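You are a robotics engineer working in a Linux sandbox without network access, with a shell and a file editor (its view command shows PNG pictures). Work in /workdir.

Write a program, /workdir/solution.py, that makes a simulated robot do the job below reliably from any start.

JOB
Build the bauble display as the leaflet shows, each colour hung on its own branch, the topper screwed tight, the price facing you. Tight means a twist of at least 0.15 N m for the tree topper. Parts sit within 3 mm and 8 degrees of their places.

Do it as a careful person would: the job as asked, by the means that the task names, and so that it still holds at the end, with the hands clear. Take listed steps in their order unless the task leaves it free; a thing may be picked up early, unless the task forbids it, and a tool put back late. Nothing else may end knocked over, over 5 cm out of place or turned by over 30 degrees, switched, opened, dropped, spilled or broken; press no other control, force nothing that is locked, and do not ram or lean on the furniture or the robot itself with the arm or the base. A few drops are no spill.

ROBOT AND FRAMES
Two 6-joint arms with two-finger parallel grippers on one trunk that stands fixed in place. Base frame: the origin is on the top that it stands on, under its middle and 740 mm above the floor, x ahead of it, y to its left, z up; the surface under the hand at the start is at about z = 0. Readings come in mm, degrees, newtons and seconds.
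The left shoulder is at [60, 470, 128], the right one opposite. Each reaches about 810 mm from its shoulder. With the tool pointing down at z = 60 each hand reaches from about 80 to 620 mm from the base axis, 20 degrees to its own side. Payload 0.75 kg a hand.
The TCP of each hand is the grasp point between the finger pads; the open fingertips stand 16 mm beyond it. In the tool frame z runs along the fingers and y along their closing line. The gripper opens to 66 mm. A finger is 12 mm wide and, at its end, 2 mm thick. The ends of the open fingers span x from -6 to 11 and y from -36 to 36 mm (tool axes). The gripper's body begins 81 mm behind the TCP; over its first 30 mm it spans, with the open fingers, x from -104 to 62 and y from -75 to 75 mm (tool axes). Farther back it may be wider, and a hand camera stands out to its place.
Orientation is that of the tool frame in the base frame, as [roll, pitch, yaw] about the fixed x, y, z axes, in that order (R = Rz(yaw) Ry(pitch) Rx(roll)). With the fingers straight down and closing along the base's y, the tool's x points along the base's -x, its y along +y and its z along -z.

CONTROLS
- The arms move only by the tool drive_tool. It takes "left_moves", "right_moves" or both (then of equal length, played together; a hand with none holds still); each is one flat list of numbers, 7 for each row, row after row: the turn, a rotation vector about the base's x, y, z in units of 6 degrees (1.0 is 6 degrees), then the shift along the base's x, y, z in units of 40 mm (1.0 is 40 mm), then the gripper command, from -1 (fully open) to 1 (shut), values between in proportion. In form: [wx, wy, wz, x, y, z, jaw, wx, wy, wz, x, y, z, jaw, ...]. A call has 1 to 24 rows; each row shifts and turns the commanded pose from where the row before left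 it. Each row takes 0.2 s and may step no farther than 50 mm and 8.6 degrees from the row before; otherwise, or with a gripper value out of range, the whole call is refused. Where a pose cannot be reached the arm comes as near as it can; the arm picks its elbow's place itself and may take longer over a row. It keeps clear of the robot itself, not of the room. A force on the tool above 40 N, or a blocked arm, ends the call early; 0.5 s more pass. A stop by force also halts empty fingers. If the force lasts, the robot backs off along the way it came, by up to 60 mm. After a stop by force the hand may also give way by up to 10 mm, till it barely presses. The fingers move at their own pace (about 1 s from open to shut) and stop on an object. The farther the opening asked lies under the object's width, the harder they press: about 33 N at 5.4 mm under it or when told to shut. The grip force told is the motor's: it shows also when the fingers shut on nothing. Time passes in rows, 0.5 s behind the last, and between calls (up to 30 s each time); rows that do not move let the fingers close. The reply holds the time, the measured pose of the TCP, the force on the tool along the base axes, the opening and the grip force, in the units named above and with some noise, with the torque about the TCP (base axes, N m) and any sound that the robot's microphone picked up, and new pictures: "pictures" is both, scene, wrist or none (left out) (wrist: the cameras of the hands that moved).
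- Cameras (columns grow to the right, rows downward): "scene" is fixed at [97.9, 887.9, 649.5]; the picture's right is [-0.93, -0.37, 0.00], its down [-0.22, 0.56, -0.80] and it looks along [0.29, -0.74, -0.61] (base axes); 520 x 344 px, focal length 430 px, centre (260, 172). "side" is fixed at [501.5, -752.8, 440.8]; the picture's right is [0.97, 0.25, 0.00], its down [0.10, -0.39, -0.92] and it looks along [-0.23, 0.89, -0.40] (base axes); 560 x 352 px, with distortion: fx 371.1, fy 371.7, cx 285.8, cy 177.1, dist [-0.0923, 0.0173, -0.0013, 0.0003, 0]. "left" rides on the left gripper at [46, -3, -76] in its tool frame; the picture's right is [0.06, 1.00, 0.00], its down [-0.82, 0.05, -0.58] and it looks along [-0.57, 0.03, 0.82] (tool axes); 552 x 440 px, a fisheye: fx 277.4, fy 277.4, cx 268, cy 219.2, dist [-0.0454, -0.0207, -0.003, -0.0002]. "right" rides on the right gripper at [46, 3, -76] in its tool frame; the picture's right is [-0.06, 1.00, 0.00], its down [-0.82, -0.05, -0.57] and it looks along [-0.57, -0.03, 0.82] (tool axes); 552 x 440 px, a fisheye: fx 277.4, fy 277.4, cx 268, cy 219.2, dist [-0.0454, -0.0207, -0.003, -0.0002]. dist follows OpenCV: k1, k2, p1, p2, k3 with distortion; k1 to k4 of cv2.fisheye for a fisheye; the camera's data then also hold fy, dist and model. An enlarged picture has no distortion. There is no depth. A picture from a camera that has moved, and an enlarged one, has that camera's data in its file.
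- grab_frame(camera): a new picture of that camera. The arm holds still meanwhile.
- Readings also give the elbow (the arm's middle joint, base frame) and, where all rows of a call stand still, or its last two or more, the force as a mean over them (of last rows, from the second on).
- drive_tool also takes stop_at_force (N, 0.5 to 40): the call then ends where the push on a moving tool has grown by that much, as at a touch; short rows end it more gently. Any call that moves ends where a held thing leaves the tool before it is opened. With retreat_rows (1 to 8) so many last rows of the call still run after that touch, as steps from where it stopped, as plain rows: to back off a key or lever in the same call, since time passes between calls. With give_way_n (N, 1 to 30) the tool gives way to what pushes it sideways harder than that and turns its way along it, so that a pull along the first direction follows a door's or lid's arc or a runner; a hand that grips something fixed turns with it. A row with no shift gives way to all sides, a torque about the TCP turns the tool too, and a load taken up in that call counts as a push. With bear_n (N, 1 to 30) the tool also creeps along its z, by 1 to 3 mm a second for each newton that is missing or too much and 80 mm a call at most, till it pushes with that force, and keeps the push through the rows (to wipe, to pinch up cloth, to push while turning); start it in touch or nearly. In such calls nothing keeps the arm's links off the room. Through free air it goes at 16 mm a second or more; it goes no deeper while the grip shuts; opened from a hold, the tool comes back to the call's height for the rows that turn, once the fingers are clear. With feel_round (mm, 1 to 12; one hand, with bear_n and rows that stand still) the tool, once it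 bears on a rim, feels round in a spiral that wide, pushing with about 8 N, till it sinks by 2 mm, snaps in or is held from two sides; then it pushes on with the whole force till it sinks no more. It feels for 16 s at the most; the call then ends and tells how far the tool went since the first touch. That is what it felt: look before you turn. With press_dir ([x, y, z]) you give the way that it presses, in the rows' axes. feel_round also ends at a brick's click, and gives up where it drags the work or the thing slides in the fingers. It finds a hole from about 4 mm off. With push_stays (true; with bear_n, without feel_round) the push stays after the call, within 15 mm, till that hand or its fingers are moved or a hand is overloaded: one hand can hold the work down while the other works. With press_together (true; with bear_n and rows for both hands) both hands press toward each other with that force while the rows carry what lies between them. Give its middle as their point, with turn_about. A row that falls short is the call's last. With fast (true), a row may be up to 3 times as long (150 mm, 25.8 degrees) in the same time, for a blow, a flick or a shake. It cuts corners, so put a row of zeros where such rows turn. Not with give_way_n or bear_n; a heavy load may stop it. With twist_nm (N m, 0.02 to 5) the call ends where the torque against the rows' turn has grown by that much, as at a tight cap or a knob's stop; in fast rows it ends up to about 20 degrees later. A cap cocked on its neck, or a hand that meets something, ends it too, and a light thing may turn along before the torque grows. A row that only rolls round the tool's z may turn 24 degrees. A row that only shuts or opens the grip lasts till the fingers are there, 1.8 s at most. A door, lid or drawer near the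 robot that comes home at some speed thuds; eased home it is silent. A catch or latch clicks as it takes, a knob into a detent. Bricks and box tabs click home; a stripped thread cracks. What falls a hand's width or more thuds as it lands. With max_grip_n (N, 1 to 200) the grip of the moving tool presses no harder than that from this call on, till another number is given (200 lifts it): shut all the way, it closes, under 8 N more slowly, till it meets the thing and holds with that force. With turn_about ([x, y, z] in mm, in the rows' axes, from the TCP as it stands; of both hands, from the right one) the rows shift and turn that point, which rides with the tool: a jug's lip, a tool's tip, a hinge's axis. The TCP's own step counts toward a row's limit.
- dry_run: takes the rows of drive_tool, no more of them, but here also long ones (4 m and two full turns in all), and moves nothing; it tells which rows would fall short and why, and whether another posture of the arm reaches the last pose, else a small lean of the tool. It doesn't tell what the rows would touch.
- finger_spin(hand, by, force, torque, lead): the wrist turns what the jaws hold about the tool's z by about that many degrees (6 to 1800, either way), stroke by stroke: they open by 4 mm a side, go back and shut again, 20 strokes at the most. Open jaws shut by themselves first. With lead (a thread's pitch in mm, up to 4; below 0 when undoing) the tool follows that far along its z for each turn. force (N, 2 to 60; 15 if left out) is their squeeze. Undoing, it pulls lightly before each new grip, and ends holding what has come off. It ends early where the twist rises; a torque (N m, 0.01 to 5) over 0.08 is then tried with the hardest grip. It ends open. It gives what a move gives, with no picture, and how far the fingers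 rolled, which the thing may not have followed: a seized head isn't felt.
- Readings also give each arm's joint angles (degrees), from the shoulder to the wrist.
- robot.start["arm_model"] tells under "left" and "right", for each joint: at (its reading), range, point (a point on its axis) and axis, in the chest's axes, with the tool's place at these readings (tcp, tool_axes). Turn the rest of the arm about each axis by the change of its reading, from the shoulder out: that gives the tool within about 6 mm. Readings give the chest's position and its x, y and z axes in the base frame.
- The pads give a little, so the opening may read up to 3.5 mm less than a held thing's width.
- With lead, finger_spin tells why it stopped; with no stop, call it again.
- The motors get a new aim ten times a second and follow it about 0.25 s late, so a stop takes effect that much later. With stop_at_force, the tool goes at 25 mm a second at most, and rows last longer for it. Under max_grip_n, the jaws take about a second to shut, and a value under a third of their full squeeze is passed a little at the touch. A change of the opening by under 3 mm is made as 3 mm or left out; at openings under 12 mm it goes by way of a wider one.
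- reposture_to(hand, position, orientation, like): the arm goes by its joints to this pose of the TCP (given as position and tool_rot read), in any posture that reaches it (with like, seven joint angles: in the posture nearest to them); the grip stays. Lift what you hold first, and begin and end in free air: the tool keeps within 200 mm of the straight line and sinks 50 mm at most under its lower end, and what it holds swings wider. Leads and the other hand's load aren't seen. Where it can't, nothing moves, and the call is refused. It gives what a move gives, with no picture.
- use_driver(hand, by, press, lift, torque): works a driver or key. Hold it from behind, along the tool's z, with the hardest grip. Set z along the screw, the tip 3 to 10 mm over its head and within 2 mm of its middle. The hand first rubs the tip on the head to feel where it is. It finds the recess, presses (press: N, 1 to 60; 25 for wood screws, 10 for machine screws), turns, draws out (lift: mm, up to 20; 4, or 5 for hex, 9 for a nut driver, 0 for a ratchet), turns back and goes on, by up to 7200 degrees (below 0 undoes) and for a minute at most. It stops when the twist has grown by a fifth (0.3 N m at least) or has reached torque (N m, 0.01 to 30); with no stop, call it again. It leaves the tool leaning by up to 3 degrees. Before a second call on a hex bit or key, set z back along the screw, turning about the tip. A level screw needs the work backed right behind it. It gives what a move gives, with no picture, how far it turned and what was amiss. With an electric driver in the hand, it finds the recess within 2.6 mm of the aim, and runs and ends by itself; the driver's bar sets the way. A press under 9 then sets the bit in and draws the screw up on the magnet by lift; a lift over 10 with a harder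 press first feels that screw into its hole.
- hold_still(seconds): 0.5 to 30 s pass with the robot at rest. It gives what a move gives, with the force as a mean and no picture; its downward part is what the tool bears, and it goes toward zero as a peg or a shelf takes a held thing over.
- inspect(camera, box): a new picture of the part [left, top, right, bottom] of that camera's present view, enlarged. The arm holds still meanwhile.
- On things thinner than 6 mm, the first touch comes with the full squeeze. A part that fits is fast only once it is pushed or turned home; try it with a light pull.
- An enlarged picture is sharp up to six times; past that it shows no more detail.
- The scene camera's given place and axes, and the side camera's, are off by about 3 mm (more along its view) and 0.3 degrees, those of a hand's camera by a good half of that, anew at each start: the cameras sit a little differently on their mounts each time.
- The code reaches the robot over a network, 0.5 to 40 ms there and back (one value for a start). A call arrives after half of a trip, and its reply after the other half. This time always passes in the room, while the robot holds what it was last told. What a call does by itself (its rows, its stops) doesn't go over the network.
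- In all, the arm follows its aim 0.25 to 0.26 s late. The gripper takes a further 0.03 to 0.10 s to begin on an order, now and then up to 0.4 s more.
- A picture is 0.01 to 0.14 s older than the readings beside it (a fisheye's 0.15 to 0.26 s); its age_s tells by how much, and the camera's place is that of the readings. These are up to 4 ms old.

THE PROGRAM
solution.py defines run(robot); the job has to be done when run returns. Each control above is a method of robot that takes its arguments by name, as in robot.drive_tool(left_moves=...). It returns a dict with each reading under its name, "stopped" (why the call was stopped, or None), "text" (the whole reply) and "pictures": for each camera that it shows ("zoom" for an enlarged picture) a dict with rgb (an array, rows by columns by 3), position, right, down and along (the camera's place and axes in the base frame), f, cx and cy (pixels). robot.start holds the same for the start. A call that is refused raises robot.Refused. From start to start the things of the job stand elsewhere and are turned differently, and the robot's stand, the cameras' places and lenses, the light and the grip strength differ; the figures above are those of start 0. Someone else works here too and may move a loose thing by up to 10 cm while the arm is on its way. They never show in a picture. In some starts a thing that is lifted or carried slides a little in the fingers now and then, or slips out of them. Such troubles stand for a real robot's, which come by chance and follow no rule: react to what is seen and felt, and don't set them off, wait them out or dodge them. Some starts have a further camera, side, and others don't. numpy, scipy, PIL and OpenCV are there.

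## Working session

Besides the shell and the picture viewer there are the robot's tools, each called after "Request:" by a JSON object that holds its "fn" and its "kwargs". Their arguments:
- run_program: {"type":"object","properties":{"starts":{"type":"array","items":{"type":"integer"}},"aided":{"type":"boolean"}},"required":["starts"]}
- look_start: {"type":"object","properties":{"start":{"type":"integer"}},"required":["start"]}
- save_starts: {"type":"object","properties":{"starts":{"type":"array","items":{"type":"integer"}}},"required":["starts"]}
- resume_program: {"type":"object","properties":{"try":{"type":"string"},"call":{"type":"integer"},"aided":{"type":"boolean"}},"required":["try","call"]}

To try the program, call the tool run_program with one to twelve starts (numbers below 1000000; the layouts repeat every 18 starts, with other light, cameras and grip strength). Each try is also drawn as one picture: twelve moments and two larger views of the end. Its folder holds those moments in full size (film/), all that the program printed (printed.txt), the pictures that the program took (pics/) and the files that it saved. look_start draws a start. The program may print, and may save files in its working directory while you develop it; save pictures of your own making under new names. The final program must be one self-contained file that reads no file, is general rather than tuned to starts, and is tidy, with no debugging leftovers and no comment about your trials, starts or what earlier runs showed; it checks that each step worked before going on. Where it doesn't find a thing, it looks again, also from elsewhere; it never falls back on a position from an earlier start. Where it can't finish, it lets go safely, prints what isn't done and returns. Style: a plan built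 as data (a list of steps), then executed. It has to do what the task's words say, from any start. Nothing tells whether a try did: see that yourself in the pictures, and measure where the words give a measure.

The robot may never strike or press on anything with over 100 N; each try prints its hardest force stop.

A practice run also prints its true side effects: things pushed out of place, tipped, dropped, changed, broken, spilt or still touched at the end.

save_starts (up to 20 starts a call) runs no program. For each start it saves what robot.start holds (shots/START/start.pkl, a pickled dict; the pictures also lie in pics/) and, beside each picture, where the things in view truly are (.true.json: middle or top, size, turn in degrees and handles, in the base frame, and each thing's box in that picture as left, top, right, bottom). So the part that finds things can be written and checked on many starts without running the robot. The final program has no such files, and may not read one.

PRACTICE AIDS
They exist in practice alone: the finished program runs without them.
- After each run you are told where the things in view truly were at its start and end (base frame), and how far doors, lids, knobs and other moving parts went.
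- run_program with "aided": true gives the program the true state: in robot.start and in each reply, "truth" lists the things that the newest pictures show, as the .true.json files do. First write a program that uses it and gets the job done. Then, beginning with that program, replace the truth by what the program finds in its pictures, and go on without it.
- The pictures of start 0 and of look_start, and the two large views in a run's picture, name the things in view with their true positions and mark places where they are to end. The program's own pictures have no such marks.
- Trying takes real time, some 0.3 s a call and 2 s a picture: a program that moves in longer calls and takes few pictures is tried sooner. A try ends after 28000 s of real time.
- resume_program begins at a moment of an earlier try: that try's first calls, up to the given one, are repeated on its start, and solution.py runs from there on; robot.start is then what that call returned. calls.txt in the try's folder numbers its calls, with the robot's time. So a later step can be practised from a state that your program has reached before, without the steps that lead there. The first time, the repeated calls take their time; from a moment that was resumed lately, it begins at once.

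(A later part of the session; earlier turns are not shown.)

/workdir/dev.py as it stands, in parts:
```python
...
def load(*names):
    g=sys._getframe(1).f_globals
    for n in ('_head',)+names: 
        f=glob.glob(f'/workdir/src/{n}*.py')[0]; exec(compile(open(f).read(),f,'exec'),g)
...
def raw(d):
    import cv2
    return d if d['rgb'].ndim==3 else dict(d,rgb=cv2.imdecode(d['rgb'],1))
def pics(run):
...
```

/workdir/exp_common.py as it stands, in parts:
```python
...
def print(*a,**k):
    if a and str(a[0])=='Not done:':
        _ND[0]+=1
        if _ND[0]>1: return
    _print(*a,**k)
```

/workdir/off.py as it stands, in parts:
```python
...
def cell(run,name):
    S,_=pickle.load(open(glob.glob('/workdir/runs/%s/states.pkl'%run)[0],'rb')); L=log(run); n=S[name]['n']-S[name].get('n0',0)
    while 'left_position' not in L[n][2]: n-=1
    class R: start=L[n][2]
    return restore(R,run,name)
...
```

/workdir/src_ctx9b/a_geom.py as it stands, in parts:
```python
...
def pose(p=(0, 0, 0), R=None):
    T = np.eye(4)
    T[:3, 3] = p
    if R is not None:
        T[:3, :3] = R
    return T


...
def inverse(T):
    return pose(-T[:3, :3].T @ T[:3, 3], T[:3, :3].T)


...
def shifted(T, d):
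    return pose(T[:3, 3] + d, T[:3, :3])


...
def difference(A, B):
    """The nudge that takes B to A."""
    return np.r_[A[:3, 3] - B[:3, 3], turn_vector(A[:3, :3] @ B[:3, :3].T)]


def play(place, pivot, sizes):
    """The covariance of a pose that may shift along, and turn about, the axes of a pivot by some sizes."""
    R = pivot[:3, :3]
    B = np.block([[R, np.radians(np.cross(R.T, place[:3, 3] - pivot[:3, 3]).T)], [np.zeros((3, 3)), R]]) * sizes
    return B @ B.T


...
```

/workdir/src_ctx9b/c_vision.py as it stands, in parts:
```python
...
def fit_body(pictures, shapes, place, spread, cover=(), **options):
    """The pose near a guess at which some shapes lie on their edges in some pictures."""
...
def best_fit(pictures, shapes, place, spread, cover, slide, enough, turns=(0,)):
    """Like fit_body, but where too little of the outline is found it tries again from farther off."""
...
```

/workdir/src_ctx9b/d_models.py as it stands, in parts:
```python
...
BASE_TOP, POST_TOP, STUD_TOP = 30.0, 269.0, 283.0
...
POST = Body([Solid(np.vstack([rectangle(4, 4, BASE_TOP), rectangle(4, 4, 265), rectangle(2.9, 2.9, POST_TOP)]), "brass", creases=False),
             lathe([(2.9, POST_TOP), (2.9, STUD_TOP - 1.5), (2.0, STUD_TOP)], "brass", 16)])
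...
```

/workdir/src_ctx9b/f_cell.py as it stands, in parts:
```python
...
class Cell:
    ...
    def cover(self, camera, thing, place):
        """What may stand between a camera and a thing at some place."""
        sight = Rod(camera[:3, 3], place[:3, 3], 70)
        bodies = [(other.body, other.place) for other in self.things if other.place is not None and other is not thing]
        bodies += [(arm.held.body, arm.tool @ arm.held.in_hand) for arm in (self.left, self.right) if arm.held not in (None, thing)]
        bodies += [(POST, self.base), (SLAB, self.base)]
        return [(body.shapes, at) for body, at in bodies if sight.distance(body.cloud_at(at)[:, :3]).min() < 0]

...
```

View /workdir/v/a.png

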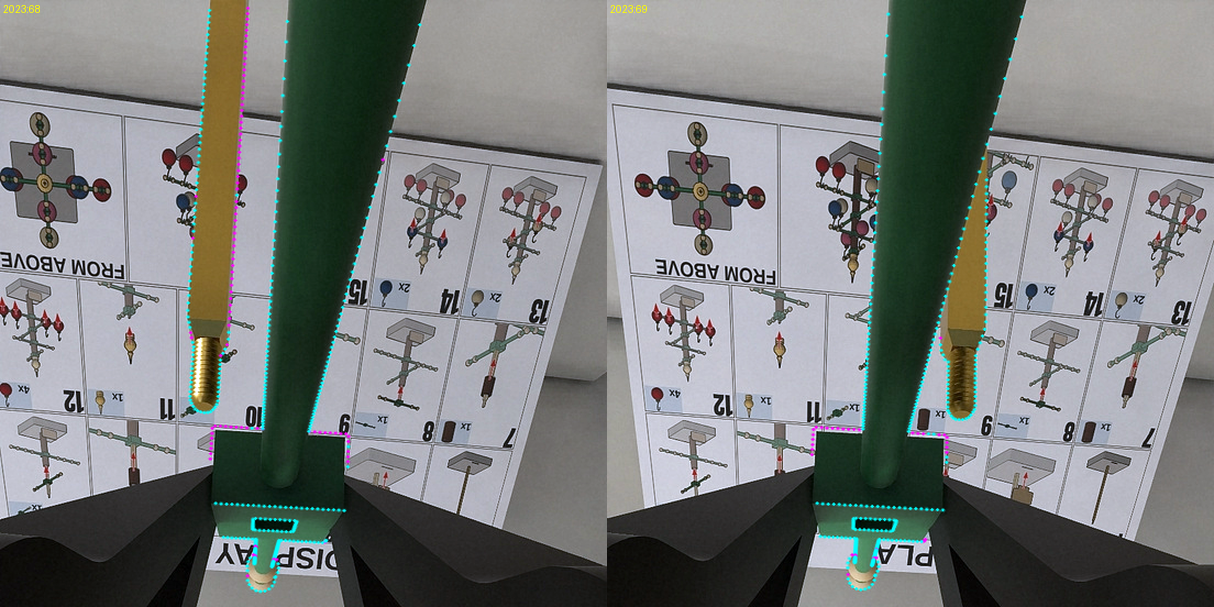

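```bash
cd /workdir && for d in runs/040* runs/036*; do echo -n "$(basename $d | cut -c10-): "; awk '/ post pic/{s=$5} / stud \[/{n++} /mark s/{if(n){split(s,a,"[/,]"); printf "%d(%.1f,%.1f) ",n,a[1],a[3]}; n=0} END{print ""}' $d/notes.txt; done; cat > t60.py <<'E'
from off import *
run=sys.argv[1]; P,X=pics(run); c=cell(run,sys.argv[2]); 
M={m[0]:m for m in X['matches']}
for i in map(int,sys.argv[3:]):
    m=M[i]; th=[t for t in c.things if t.name==m[1]][0]; out=[]
    for k in (i,i+1):
        f,fit=fit_body([P[k]],th.body.shapes,M[k][2],[5,5,5,4,4,4],reaches=(14,10,6,4,2.5,2)); out+=['hub',np.round(fit.support,2),difference(f,M[k][2])]
        P[k].cover.append((th.body.shapes,inverse(P[k].camera)@f,0.5))
    print(i,*out)
    top=pose((0,0,POST_TOP)); fitted=[(o.body.shapes,o.place) for o in c.things if o.seat is not None]; out=[]
    for ps in ([P[i]],[P[i+1]],[P[i],P[i+1]]):
      for dx in (0,3) if len(ps)>1 else (0,):
        b,fit=best_fit(ps,POST.shapes,shifted(c.base,[dx,0,0]),play(c.base,c.base@top,[6,6,3,1,1,3]),fitted,60,0.9); out+=[np.round(fit.support,2).tolist(),difference(b@top,c.base@top)]
    print('   post',*out)
E
python t60.py 040_start2023 s5 66 68 70
```

```text
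1801: 1(0.7,0.7) 1(0.7,0.8) 1(0.9,0.6) 1(0.6,0.8) 1(1.0,0.6) 1(0.7,0.9) 1(0.8,0.8) 1(0.8,0.9) 2(1.0,1.0) 
1912: 1(0.7,0.6) 1(0.7,1.0) 1(0.9,0.7) 1(0.6,0.9) 1(0.9,0.6) 1(0.6,0.9) 1(0.8,0.8) 1(0.8,0.9) 2(1.0,1.0) 
2023: 1(0.7,0.7) 1(0.6,1.0) 1(0.9,0.7) 
2133: 1(0.6,0.7) 1(0.7,0.8) 1(0.6,1.0) 1(0.6,0.9) 1(0.9,0.6) 1(0.6,0.8) 1(0.8,0.8) 1(0.8,0.8) 1(1.0,0.6) 
2248: 1(0.9,0.8) 1(0.6,1.0) 1(1.0,0.9) 1(0.6,0.9) 1(0.9,0.9) 1(0.6,0.9) 1(0.8,0.7) 1(0.8,0.9) 1(0.9,0.9) 
2357: 1(0.5,0.6) 1(0.6,0.9) 1(0.6,0.9) 1(0.6,0.8) 1(1.0,0.9) 1(0.7,0.8) 1(0.9,0.8) 1(0.8,0.8) 1(1.0,1.0) 
2454: 1(0.7,0.6) 1(0.6,1.0) 1(1.0,0.6) 1(0.6,0.8) 1(0.7,0.9) 1(0.8,0.7) 1(0.9,0.8) 1(0.8,0.8) 1(1.0,1.0) 
2564: 1(0.8,0.8) 1(0.7,0.9) 1(0.9,0.9) 1(0.6,0.9) 1(1.0,1.0) 1(0.8,0.8) 1(0.6,0.9) 1(0.7,0.8) 1(1.0,0.9) 
2676: 1(0.5,0.7) 1(0.6,1.0) 1(0.5,1.0) 2(0.6,0.9) 1(1.0,0.6) 1(0.5,0.9) 1(0.7,0.8) 1(0.7,0.8) 1(1.0,0.8) 
2786: 1(0.6,0.7) 1(0.6,0.9) 1(1.0,0.6) 1(0.6,0.9) 1(0.9,0.9) 1(0.7,0.8) 1(0.9,0.8) 1(0.8,0.7) 1(1.0,1.0) 
2895: 1(0.8,0.7) 1(0.5,1.0) 1(1.0,0.6) 1(0.6,1.0) 1(0.9,1.0) 1(0.6,0.9) 1(0.9,0.8) 1(0.8,0.9) 1(1.0,1.0) 
3009: 
1018: 1(0.6,0.7) 1(0.6,1.0) 1(1.0,0.6) 1(0.6,0.9) 1(0.8,0.9) 1(0.7,1.0) 1(0.9,0.8) 1(0.7,0.9) 1(1.0,0.9) 
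103: 1(0.7,0.7) 1(0.6,1.0) 1(1.0,0.6) 1(0.6,0.8) 1(1.0,0.8) 1(0.7,0.8) 1(0.8,0.8) 1(0.8,0.9) 3(1.0,1.0) 
1128: 
1238: 1(0.8,0.7) 1(0.6,0.9) 1(0.9,0.6) 1(0.6,0.9) 1(0.8,0.9) 1(0.7,0.8) 1(0.9,0.9) 1(0.7,0.8) 1(1.0,0.9) 
1347: 1(0.5,0.7) 1(0.6,0.9) 1(0.9,0.6) 1(0.6,0.9) 1(0.8,1.0) 1(0.6,0.8) 1(0.8,0.8) 1(0.8,0.8) 1(1.0,0.8) 
218: 1(0.8,0.5) 1(0.6,0.9) 1(0.6,0.9) 1(0.6,0.9) 1(1.0,0.6) 1(0.6,0.9) 1(0.8,0.8) 1(0.8,0.8) 1(0.9,1.0) 
327: 1(0.7,0.6) 1(0.8,0.9) 1(0.6,0.9) 1(0.6,0.9) 1(0.9,0.6) 1(0.5,0.9) 1(0.8,0.9) 1(0.8,0.8) 1(0.9,0.8) 
551: 1(0.7,0.5) 1(0.6,0.8) 1(1.0,1.0) 1(0.7,0.8) 1(1.0,0.9) 1(0.6,0.8) 1(0.9,0.6) 1(0.8,0.8) 2(1.0,1.0) 
674: 1(0.7,0.7) 1(0.6,1.0) 1(1.0,0.9) 4(0.6,0.8) 1(0.6,0.6) 1(0.8,0.8) 1(0.8,0.9) 1(0.8,0.8) 1(1.0,1.0) 
720: 1(0.6,0.7) 1(0.5,1.0) 1(0.9,1.0) 1(0.6,0.8) 1(0.9,1.0) 1(0.6,1.0) 1(0.9,0.7) 1(0.8,0.8) 2(1.0,1.0) 
833: 1(0.5,0.7) 1(0.7,0.9) 1(0.6,0.9) 1(0.6,0.8) 1(0.7,0.9) 1(0.8,0.9) 1(0.9,0.9) 1(0.8,0.8) 1(0.9,1.0) 
906: 1(0.5,0.7) 1(0.6,0.9) 1(0.7,1.0) 2(0.6,0.8) 1(1.0,1.0) 1(0.6,0.9) 1(0.9,0.8) 1(0.8,0.8) 1(1.0,0.8) 
66 hub [0.9] [-0.1 -0.   0.  -0.1 -0.  -0. ] hub [0.9] [ 0.3  0.  -0.1 -0.  -0.  -0. ]
   post [0.87] [ 5.5 -0.2 -2.6 -0.1 -0.2 -2.5] [0.94] [-0.8  0.3  0.7 -0.  -0.   0.5] [0.83, 0.94] [ 0.1  0.5  0.2 -0.3 -0.2 -4.7] [0.83, 0.94] [ 0.1  0.5  0.2 -0.3 -0.2 -4.8]
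68 hub [0.9] [-0.1 -0.   0.  -0.1 -0.  -0. ] hub [0.9] [ 0.   0.  -0.  -0.1  0.   0. ]
   post [0.91] [ 4.2  0.4 -2.1 -0.1 -0.1 -1.9] [0.94] [-0.7  0.4  0.7  0.  -0.   0.1] [0.92, 0.97] [ 0.4  0.7  0.1 -0.1 -0.3 -4. ] [0.92, 0.97] [ 0.4  0.7  0.1 -0.1 -0.3 -4. ]
70 hub [0.9] [-0.3 -0.   0.1 -0.3 -0.1 -0. ] hub [0.9] [ 0.  -0.  -0.  -0.1 -0.  -0. ]
   post [0.89] [ 4.8  0.2 -2.1 -0.1 -0.2 -1.7] [0.92] [-0.4  0.5  0.5  0.   0.   0.3] [0.93, 0.87] [ 0.1  0.6  0.2 -0.2 -0.2 -4.5] [0.93, 0.87] [ 0.1  0.6  0.2 -0.2 -0.2 -4.5]
```

```bash
cd /workdir && cat > t61.py <<'E'
# t61.py RUN:idx:x0,y0,x1,y1 ... crops with overlay
from dev import *
import cv2
out=[]
for a in sys.argv[1:]:
    run,i,box=a.split(':'); i=int(i); x0,y0,x1,y1=map(int,box.split(',')); P,X=pickle.load(open(f'/workdir/runs/{run}/pics.pkl','rb'))
    im=np.clip((raw(P[i][0])['rgb']/P[i][1]/255)**0.7*290,0,255).astype(np.uint8)[y0:y1,x0:x1]; s=560/(y1-y0); im=cv2.resize(im,None,fx=s,fy=s,interpolation=cv2.INTER_CUBIC)
    for k,uv,found in X['fits']:
        if k==i:
            for (u,v),f in zip((uv-[x0,y0]+.5)*s-.5,found): cv2.circle(im,(int(u*16),int(v*16)),20,(0,255,255) if f else (255,0,255),-1,cv2.LINE_AA,4)
    out.append(im)
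cv2.imwrite('v/a.png',np.hstack(out)[...,::-1])
E
python t61.py 040_start2023:68:160,250,230,390 040_start2023:68:175,370,335,550 040_start2023:69:280,250,360,390
```

```text
(no output)
```

View /workdir/v/a.png

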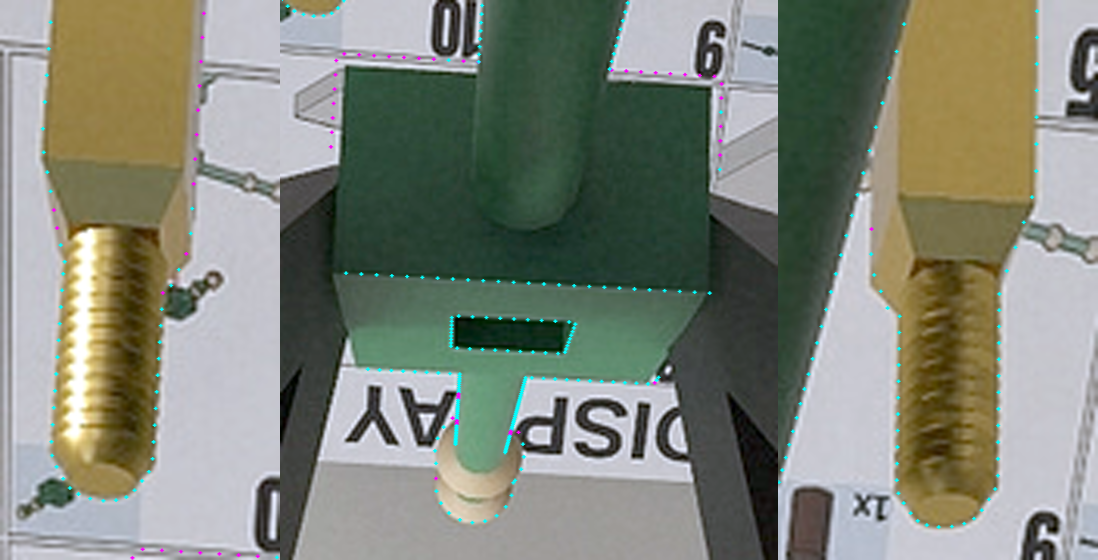

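```bash
cd /workdir && ls && wc -l src/*.py && cat src/_head.py src/a_geom.py src/b_kin.py
```

```text
cal_006_start0.pkl
cal_006_start13.pkl
cal_006_start5.pkl
dev.py
drop.py
dry.out
dry.py
dryd
e1.py
e10.py
e11.py
e2.py
e3.py
e4.py
e5.py
e6.py
e7.py
e8.py
e9.py
ed.py
exp_common.py
full.py
g.py
kin.py
lay.py
layouts.pkl
lib0.py
mk.sh
mock.py
mos.py
notes.txt
nt.sh
off.py
ov.py
ov2.py
p.py
pics
res.py
runs
sheet.py
shots
solution.py
src
src_ctx7a
src_ctx8a
src_ctx9a
src_ctx9b
start0
t1.py
t10.py
t11.py
t12.py
t13.py
t14.py
t15.py
t16.py
t17.py
t18.py
t19.py
t2.py
t20.py
t21.py
t22.py
t23.py
t24.py
t25.py
t26.py
t27.py
t28.py
t3.py
t30.py
t31.py
t32.py
t33.py
t34.py
t35.py
t36.py
t4.py
t40.py
t41.py
t42.py
t43.py
t44.py
t45.py
t46.py
t47.py
t48.py
t49.py
t5.py
t50.py
t51.py
t52.py
t53.py
t54.py
t55.py
t56.py
t57.py
t58.py
t59.py
t6.py
t60.py
t61.py
t7.py
t8.py
t9.py
trail036.pkl
upto.py
v
zs.py
    10 src/_head.py
   255 src/a_geom.py
   113 src/b_kin.py
   300 src/c_vision.py
   222 src/d_models.py
   308 src/e_arm.py
   277 src/f_cell.py
   218 src/g_hands.py
   136 src/h_post.py
    77 src/i_tag.py
    87 src/j_topper.py
   140 src/k_bauble.py
   102 src/y_plan.py
     4 src/z_run.py
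  2249 total
from collections import namedtuple
from functools import lru_cache
from itertools import islice, product

import cv2
import numpy as np
from scipy.optimize import least_squares
from scipy.spatial import ConvexHull
from scipy.spatial.transform import Rotation

# ---------------------------------------------------------------- poses

def turn(vector):
    """Rotation matrix of a rotation vector in degrees."""
    return cv2.Rodrigues(np.radians(np.asarray(vector, float)))[0]


def turn_vector(R):
    return np.degrees(Rotation.from_matrix(R).as_rotvec())


def rot_x(a):
    return turn([a, 0, 0])


def rot_y(a):
    return turn([0, a, 0])


def rot_z(a):
    return turn([0, 0, a])


def pose(p=(0, 0, 0), R=None):
    T = np.eye(4)
    T[:3, 3] = p
    if R is not None:
        T[:3, :3] = R
    return T


def upright(x, y, z=0.0, yaw=0.0):
    return pose((x, y, z), rot_z(yaw))


def inverse(T):
    return pose(-T[:3, :3].T @ T[:3, 3], T[:3, :3].T)


def carry(T, points):
    return np.asarray(points, float) @ T[:3, :3].T + T[:3, 3]


def shifted(T, d):
    return pose(T[:3, 3] + d, T[:3, :3])


def nudged(T, d):
    """T shifted by d[:3] and turned by d[3:] about its own origin, in the outer axes."""
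    return pose(T[:3, 3] + d[:3], turn(d[3:]) @ T[:3, :3])


def difference(A, B):
    """The nudge that takes B to A."""
    return np.r_[A[:3, 3] - B[:3, 3], turn_vector(A[:3, :3] @ B[:3, :3].T)]


def play(place, pivot, sizes):
    """The covariance of a pose that may shift along, and turn about, the axes of a pivot by some sizes."""
    R = pivot[:3, :3]
    B = np.block([[R, np.radians(np.cross(R.T, place[:3, 3] - pivot[:3, 3]).T)], [np.zeros((3, 3)), R]]) * sizes
    return B @ B.T


def heading(v):
    return float(np.degrees(np.arctan2(v[1], v[0])))


def wrap(a, period=360.0):
    return (a + period / 2) % period - period / 2


def unit(v):
    v = np.asarray(v, float)
    return v / (np.linalg.norm(v, axis=-1, keepdims=True) + 1e-12)


def lean(T):
    """Degrees between the z axis of T and the vertical."""
    return float(np.degrees(np.arccos(np.clip(T[2, 2], -1, 1))))


def pointing(azimuth, tilt):
    """Tool axes with the fingers tilted from straight down toward an azimuth, closing level."""
    return rot_z(azimuth) @ rot_y(180 - tilt)


# ---------------------------------------------------------------- shapes
# Every shape gives its outline as seen from an eye, what it hides, distances to it, and a cloud.

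def along_edges(a, b, spacing):
    """Points spread over the segments a-b, and the segment that each belongs to."""
    counts = np.maximum(1, np.round(np.linalg.norm(b - a, axis=1) / spacing)).astype(int)
    index = np.repeat(np.arange(len(a)), counts)
    step = np.arange(len(index)) - np.repeat(np.cumsum(counts) - counts, counts)
    return a[index] + ((step + 0.5) / counts[index])[:, None] * (b - a)[index], index


class Solid:
    """The convex hull of some points."""

    def __init__(self, points, material=None, creases=True):
        self.material, self.creases = material, creases
        self.corners = np.asarray(points, float)
        hull = ConvexHull(self.corners)
        self.planes = np.unique(np.round(hull.equations, 6), axis=0)
        edges = []
        for i, (face, neighbours) in enumerate(zip(hull.simplices, hull.neighbors)):
            for k, j in enumerate(neighbours):
                if j > i and hull.equations[i, :3] @ hull.equations[j, :3] < 0.99999:
                    edges.append((face[k - 1], face[k - 2], i, j))
        a, b, i, j = np.array(edges).T
        self.a, self.b = self.corners[a], self.corners[b]
        self.n1, self.n2 = hull.equations[i, :3], hull.equations[j, :3]

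    def outline(self, eye, spacing):
        sight = unit(eye - self.a)
        f1, f2 = (sight * self.n1).sum(1), (sight * self.n2).sum(1)
        rim = (f1 > 0) != (f2 > 0)
        sharp = (self.n1 * self.n2).sum(1) < 0.6
        keep = rim | (sharp & (np.minimum(f1, f2) > 0.15) & self.creases)
        points, i = along_edges(self.a[keep], self.b[keep], spacing)
        return points, unit(self.b - self.a)[keep][i], unit(self.n1 + self.n2)[keep][i], rim[keep][i]

    def hides(self, eye, points, margin):
        start = self.planes[:, :3] @ eye + self.planes[:, 3] - margin
        slope = (points - eye) @ self.planes[:, :3].T
        t = -start / np.where(np.abs(slope) < 1e-9, 1e-9, slope)
        enter = np.where(slope < 0, t, 0).max(1)
        leave = np.where(slope >= 0, t, 1).min(1)
        return enter < np.minimum(leave, 1)

    def distance(self, points):
        return (points @ self.planes[:, :3].T + self.planes[:, 3]).max(1)

    def cloud(self, spacing):
        points = np.vstack([self.corners, along_edges(self.a, self.b, spacing)[0]])
        points = points[np.unique(np.round(points / (0.7 * spacing)), axis=0, return_index=True)[1]]
        return np.c_[points, np.zeros(len(points))]


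class Rod:
    """A capsule from a to b; with a = b, a ball."""

    def __init__(self, a, b, radius, material=None):
        self.a, self.b = np.asarray(a, float), np.asarray(b, float)
        self.radius, self.material = radius, material
        self.length = np.linalg.norm(self.b - self.a)

    def outline(self, eye, spacing):
        if self.length > 0:
            axis = unit(self.b - self.a)
            centres = along_edges(self.a[None], self.b[None], spacing)[0]
            toward = eye - self.a - axis * ((eye - self.a) @ axis)
            side = unit(np.cross(axis, toward))
            across = np.repeat([side, -side], len(centres), axis=0)
            centres = np.vstack([centres, centres])
            tangents = np.tile(axis, (len(centres), 1))
        else:
            toward = eye - self.a
            u = unit(np.cross(toward, [0.3, 0.5, 0.8]))
            v = unit(np.cross(toward, u))
            t = np.linspace(0, 2 * np.pi, max(8, int(2 * np.pi * self.radius / spacing)), endpoint=False)[:, None]
            across, tangents, centres = np.cos(t) * u + np.sin(t) * v, np.cos(t) * v - np.sin(t) * u, self.a
        s = min(self.radius / (np.linalg.norm(toward) + 1e-9), 0.99)
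        out = across * np.sqrt(1 - s * s) + unit(toward) * s
        return centres + self.radius * out, tangents, out, np.ones(len(out), bool)

    def hides(self, eye, points, margin):
        ray, axis, gap = points - eye, self.b - self.a, eye - self.a
        rr, ra, aa = (ray * ray).sum(1), ray @ axis, axis @ axis
        s = np.clip((rr * (gap @ axis) - ra * (ray @ gap)) / (rr * aa - ra * ra + 1e-9), 0, 1)
        t = np.clip((s * ra - ray @ gap) / rr, 0, 1)
        return self.distance(eye + t[:, None] * ray) < margin

    def distance(self, points):
        axis = self.b - self.a
        s = np.clip((points - self.a) @ axis / (axis @ axis + 1e-9), 0, 1)
        return np.linalg.norm(points - self.a - s[:, None] * axis, axis=1) - self.radius

    def cloud(self, spacing):
        spine = np.linspace(self.a, self.b, 1 + int(np.ceil(self.length / max(spacing, self.radius / 2))))
        return np.c_[spine, np.full(len(spine), self.radius)]


class Face:
    """The rim of a flat patch or an opening. Its material is what shows inside."""

    def __init__(self, corners, normal, material="dark"):
        self.a = np.asarray(corners, float)
        self.b = np.roll(self.a, -1, axis=0)
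        self.normal, self.material = np.asarray(normal, float), material

    def outline(self, eye, spacing):
        keep = unit(eye - self.a) @ self.normal > 0.15
        points, i = along_edges(self.a[keep], self.b[keep], spacing)
        tangents = unit(self.b - self.a)[keep][i]
        out = np.cross(tangents, self.normal)
        out *= np.sign(((points - self.a.mean(0)) * out).sum(1))[:, None]
        return points, tangents, out, np.ones(len(out), bool)

    def hides(self, eye, points, margin):
        return np.zeros(len(points), bool)

    def distance(self, points):
        return np.full(len(points), np.inf)

    def cloud(self, spacing):
        return np.zeros((0, 4))


class Body:
    """Shapes that move as one. Its cloud is a set of balls (x, y, z, radius) spread over them."""

    def __init__(self, shapes, spacing=5.0):
        self.shapes = shapes
        self.cloud = np.vstack([shape.cloud(spacing) for shape in shapes])
        self.low = (self.cloud[:, :3] - self.cloud[:, 3:]).min(0)
        self.high = (self.cloud[:, :3] + self.cloud[:, 3:]).max(0)

    def cloud_at(self, place):
        return np.c_[carry(place, self.cloud[:, :3]), self.cloud[:, 3]]

    def gap(self, place, cloud, most=40.0):
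        """The distance from this body at a place to a cloud, told up to a limit."""
        points, radii = (cloud[:, :3] - place[:3, 3]) @ place[:3, :3], cloud[:, 3]
        near = np.maximum(self.low - points, points - self.high).max(1) - radii < most
        if not near.any():
            return most
        return min(most, *((shape.distance(points[near]) - radii[near]).min() for shape in self.shapes))


def ring(radius, z, sides=32):
    t = 2 * np.pi * (np.arange(sides) + 0.5) / sides
    return np.c_[radius * np.cos(t), radius * np.sin(t), np.full(sides, z)]


def rectangle(half_x, half_y, z, corner=0.0, centre=(0, 0)):
    t = np.radians([0, 30, 60, 90] if corner else [45])
    arcs = [(sx * (half_x - corner + corner * np.cos(a)), sy * (half_y - corner + corner * np.sin(a)))
            for sx, sy in ((1, 1), (-1, 1), (-1, -1), (1, -1)) for a in t[::sx * sy]]
    return np.c_[np.array(arcs) + centre, np.full(len(arcs), z)]


def block(low, high, material=None):
    return Solid(list(product(*zip(low, high))), material)


def lathe(profile, material=None, sides=32):
    return Solid(np.vstack([ring(r, z, sides) for r, z in profile]), material, creases=False)


def ball(centre, radius, material=None):
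    return Rod(centre, centre, radius, material)

# ---------------------------------------------------------------- the arms' geometry

SHOULDER = {"left": np.array([60.0, 470.0, 128.0]), "right": np.array([60.0, -470.0, 128.0])}
UPPER_ARM, FOREARM, HAND = np.array([59.55, 0.0, 300.0]), 300.0, 199.8
JOINT_LOW = np.array([-170, -98, 25, -168, -100, -168.0])
JOINT_HIGH = np.array([170, 66, 156, 168, 121, 168.0])
TOOL_AXES = rot_y(90)


def chain(side, q):
    """The tool's pose, and a point and an axis for each joint."""
    waist = rot_z(q[0])
    elbow = SHOULDER[side] + waist @ rot_y(q[1]) @ UPPER_ARM
    fore = waist @ rot_y(q[1] + q[2] - 90)
    wrist = elbow + FOREARM * fore[:, 0]
    hand = fore @ rot_x(q[3]) @ rot_y(q[4])
    tool = pose(wrist + HAND * hand[:, 0], hand @ rot_x(q[5]) @ TOOL_AXES)
    points = np.array([SHOULDER[side], SHOULDER[side], elbow, wrist, wrist, wrist])
    axes = np.array([waist[:, 2], waist[:, 1], waist[:, 1], fore[:, 0], hand[:, 1], hand[:, 0]])
    return tool, points, axes


def forward(side, q):
    return chain(side, q)[0]


def jacobian(side, q, point=None):
    """Shift (mm) and turn (degrees) of the tool at a point, for a degree of each joint."""
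    tool, points, axes = chain(side, q)
    point = tool[:3, 3] if point is None else point
    return np.vstack([np.radians(np.cross(axes, point - points)).T, axes.T])


def joints_for(side, T, near=None):
    """Joint angles that give a tool pose, or None beyond the arm's length."""
    w = T[:3, 3] - HAND * T[:3, 2] - SHOULDER[side]
    upper = np.linalg.norm(UPPER_ARM)
    c = (w @ w - upper ** 2 - FOREARM ** 2) / (2 * upper * FOREARM)
    if abs(c) > 1:
        return None
    bend, crank = np.arccos(c), np.arctan2(UPPER_ARM[0], UPPER_ARM[2])
    rise = np.arctan2(w[2], np.hypot(w[0], w[1])) + np.arctan2(FOREARM * np.sin(bend), upper + FOREARM * c)
    arm = [heading(w), 90 - np.degrees(crank + rise), np.degrees(bend + crank)]
    M = (rot_z(arm[0]) @ rot_y(arm[1] + arm[2] - 90)).T @ T[:3, :3] @ TOOL_AXES.T
    wrist = np.degrees([np.arctan2(M[1, 0], -M[2, 0]), np.arccos(np.clip(M[0, 0], -1, 1)), np.arctan2(M[0, 1], M[0, 2])])
    if near is not None:
        ways = [near[3:] + wrap(x - near[3:]) for x in (wrist, wrist * [1, -1, 1] + [180, 0, 180])]
        wrist = min(ways, key=lambda x: np.abs(x - near[3:]).sum())
    return np.r_[arm, wrist]


def to_limits(q):
    """The degrees that are left to the joint nearest to its limit."""
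    return -np.inf if q is None else np.minimum(q - JOINT_LOW, JOINT_HIGH - q).min()


def read_joints(side, reply):
    """The joint angles, refined by the finer readings of the tool and the elbow."""
    sign = -1 if side == "left" else 1
    q = np.array(reply[side + "_joint angles"])[[0, 1, 3, 4, 5, 6]] * [sign, 1, 1, sign, 1, sign]
    read = pose(reply[side + "_position"], Rotation.from_euler("xyz", reply[side + "_tool_rot"], degrees=True).as_matrix())
    tool, points, _ = chain(side, q)
    elbow = jacobian(side, q, points[2])[:3] * [1, 1, 0, 0, 0, 0]
    A = np.vstack([jacobian(side, q), 0.3 * elbow, np.eye(6)])
    b = np.r_[difference(read, tool), 0.3 * (reply[side + "_elbow"] - points[2]), np.zeros(6)]
    return q + np.linalg.lstsq(A, b, rcond=None)[0]


class Trail:
    """How an arm's joints trail their commands: they sag under its weight and lag by their friction.

    A Kalman filter learns an offset and a factor on the friction for each joint, and how far
    the commanded pose has drifted from where it is reckoned to be.
    """
    FRICTION = np.array([0.15, 0.5, 0.45, 0.13, 0.2, 0.19])
    FRICTION_PER_SAG = np.array([0, 0.5, 0.3, 0.3, 0.3, 0])
    SOFTNESS = np.array([[0, 0, 0], [1.1, 0.68, 0.4], [0, 0.33, 0.2], [0, 0, 0.4], [0, 0, 0.5], [0, 0, 0]]) / 300

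    def __init__(self, side):
        self.side, self.push = side, np.zeros(6)
        self.state, self.doubt = np.repeat([0.0, 1.0, 0.0], 6), np.zeros((18, 18))
        self.age(900, 100)

    def age(self, degrees, calls):
        self.doubt = self.doubt + np.diag(np.repeat([5e-5 * degrees, 1e-4 * degrees, 0.04 * calls, 4e-4 * calls], [6, 6, 3, 3]))

    def terms(self, q):
        tool, points, axes = chain(self.side, q)
        links = np.array([points[2] - points[1], points[3] - points[2], tool[:3, 3] - points[3]])
        sag = (self.SOFTNESS * (axes @ np.cross(links, [0, 0, -1]).T)).sum(1)
        J = jacobian(self.side, q)
        drift = np.linalg.solve(J.T @ J + 0.004 * np.eye(6), J.T)
        friction = (self.FRICTION + self.FRICTION_PER_SAG * np.abs(sag)) * self.push
        return sag, np.c_[np.eye(6), np.diag(friction), drift[:, :3], drift[:, 3:] @ tool[:3, :3]]

    def aim(self, q):
        """The pose to command so that the joints, pushed as they are now, come to rest at q."""
        sag, terms = self.terms(q)
        aim = forward(self.side, q - sag + terms[:, :12] @ self.state[:12])
        return shifted(aim, self.state[12:15]) @ pose(R=turn(self.state[15:]))

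    def learn(self, q, aim, joints):
        """Takes in that some joints, pushed toward an aim, have come to rest at q."""
        wanted, foreseen = joints_for(self.side, aim, q), joints_for(self.side, self.aim(q), q)
        if wanted is None or foreseen is None or not joints.any():
            return
        miss, terms = (wanted - foreseen)[joints], self.terms(q)[1][joints]
        noise = np.diag(np.repeat([0.01, 0, 0.25, 0.02], [6, 6, 3, 3]))
        spread = terms @ (self.doubt + noise) @ terms.T
        spread *= max(1, np.sqrt(miss @ np.linalg.solve(spread, miss) / (3 * len(miss))))
        gain = np.linalg.solve(spread, terms @ self.doubt).T
        self.state = self.state + gain @ miss
        self.doubt = self.doubt - gain @ spread @ gain.T
```

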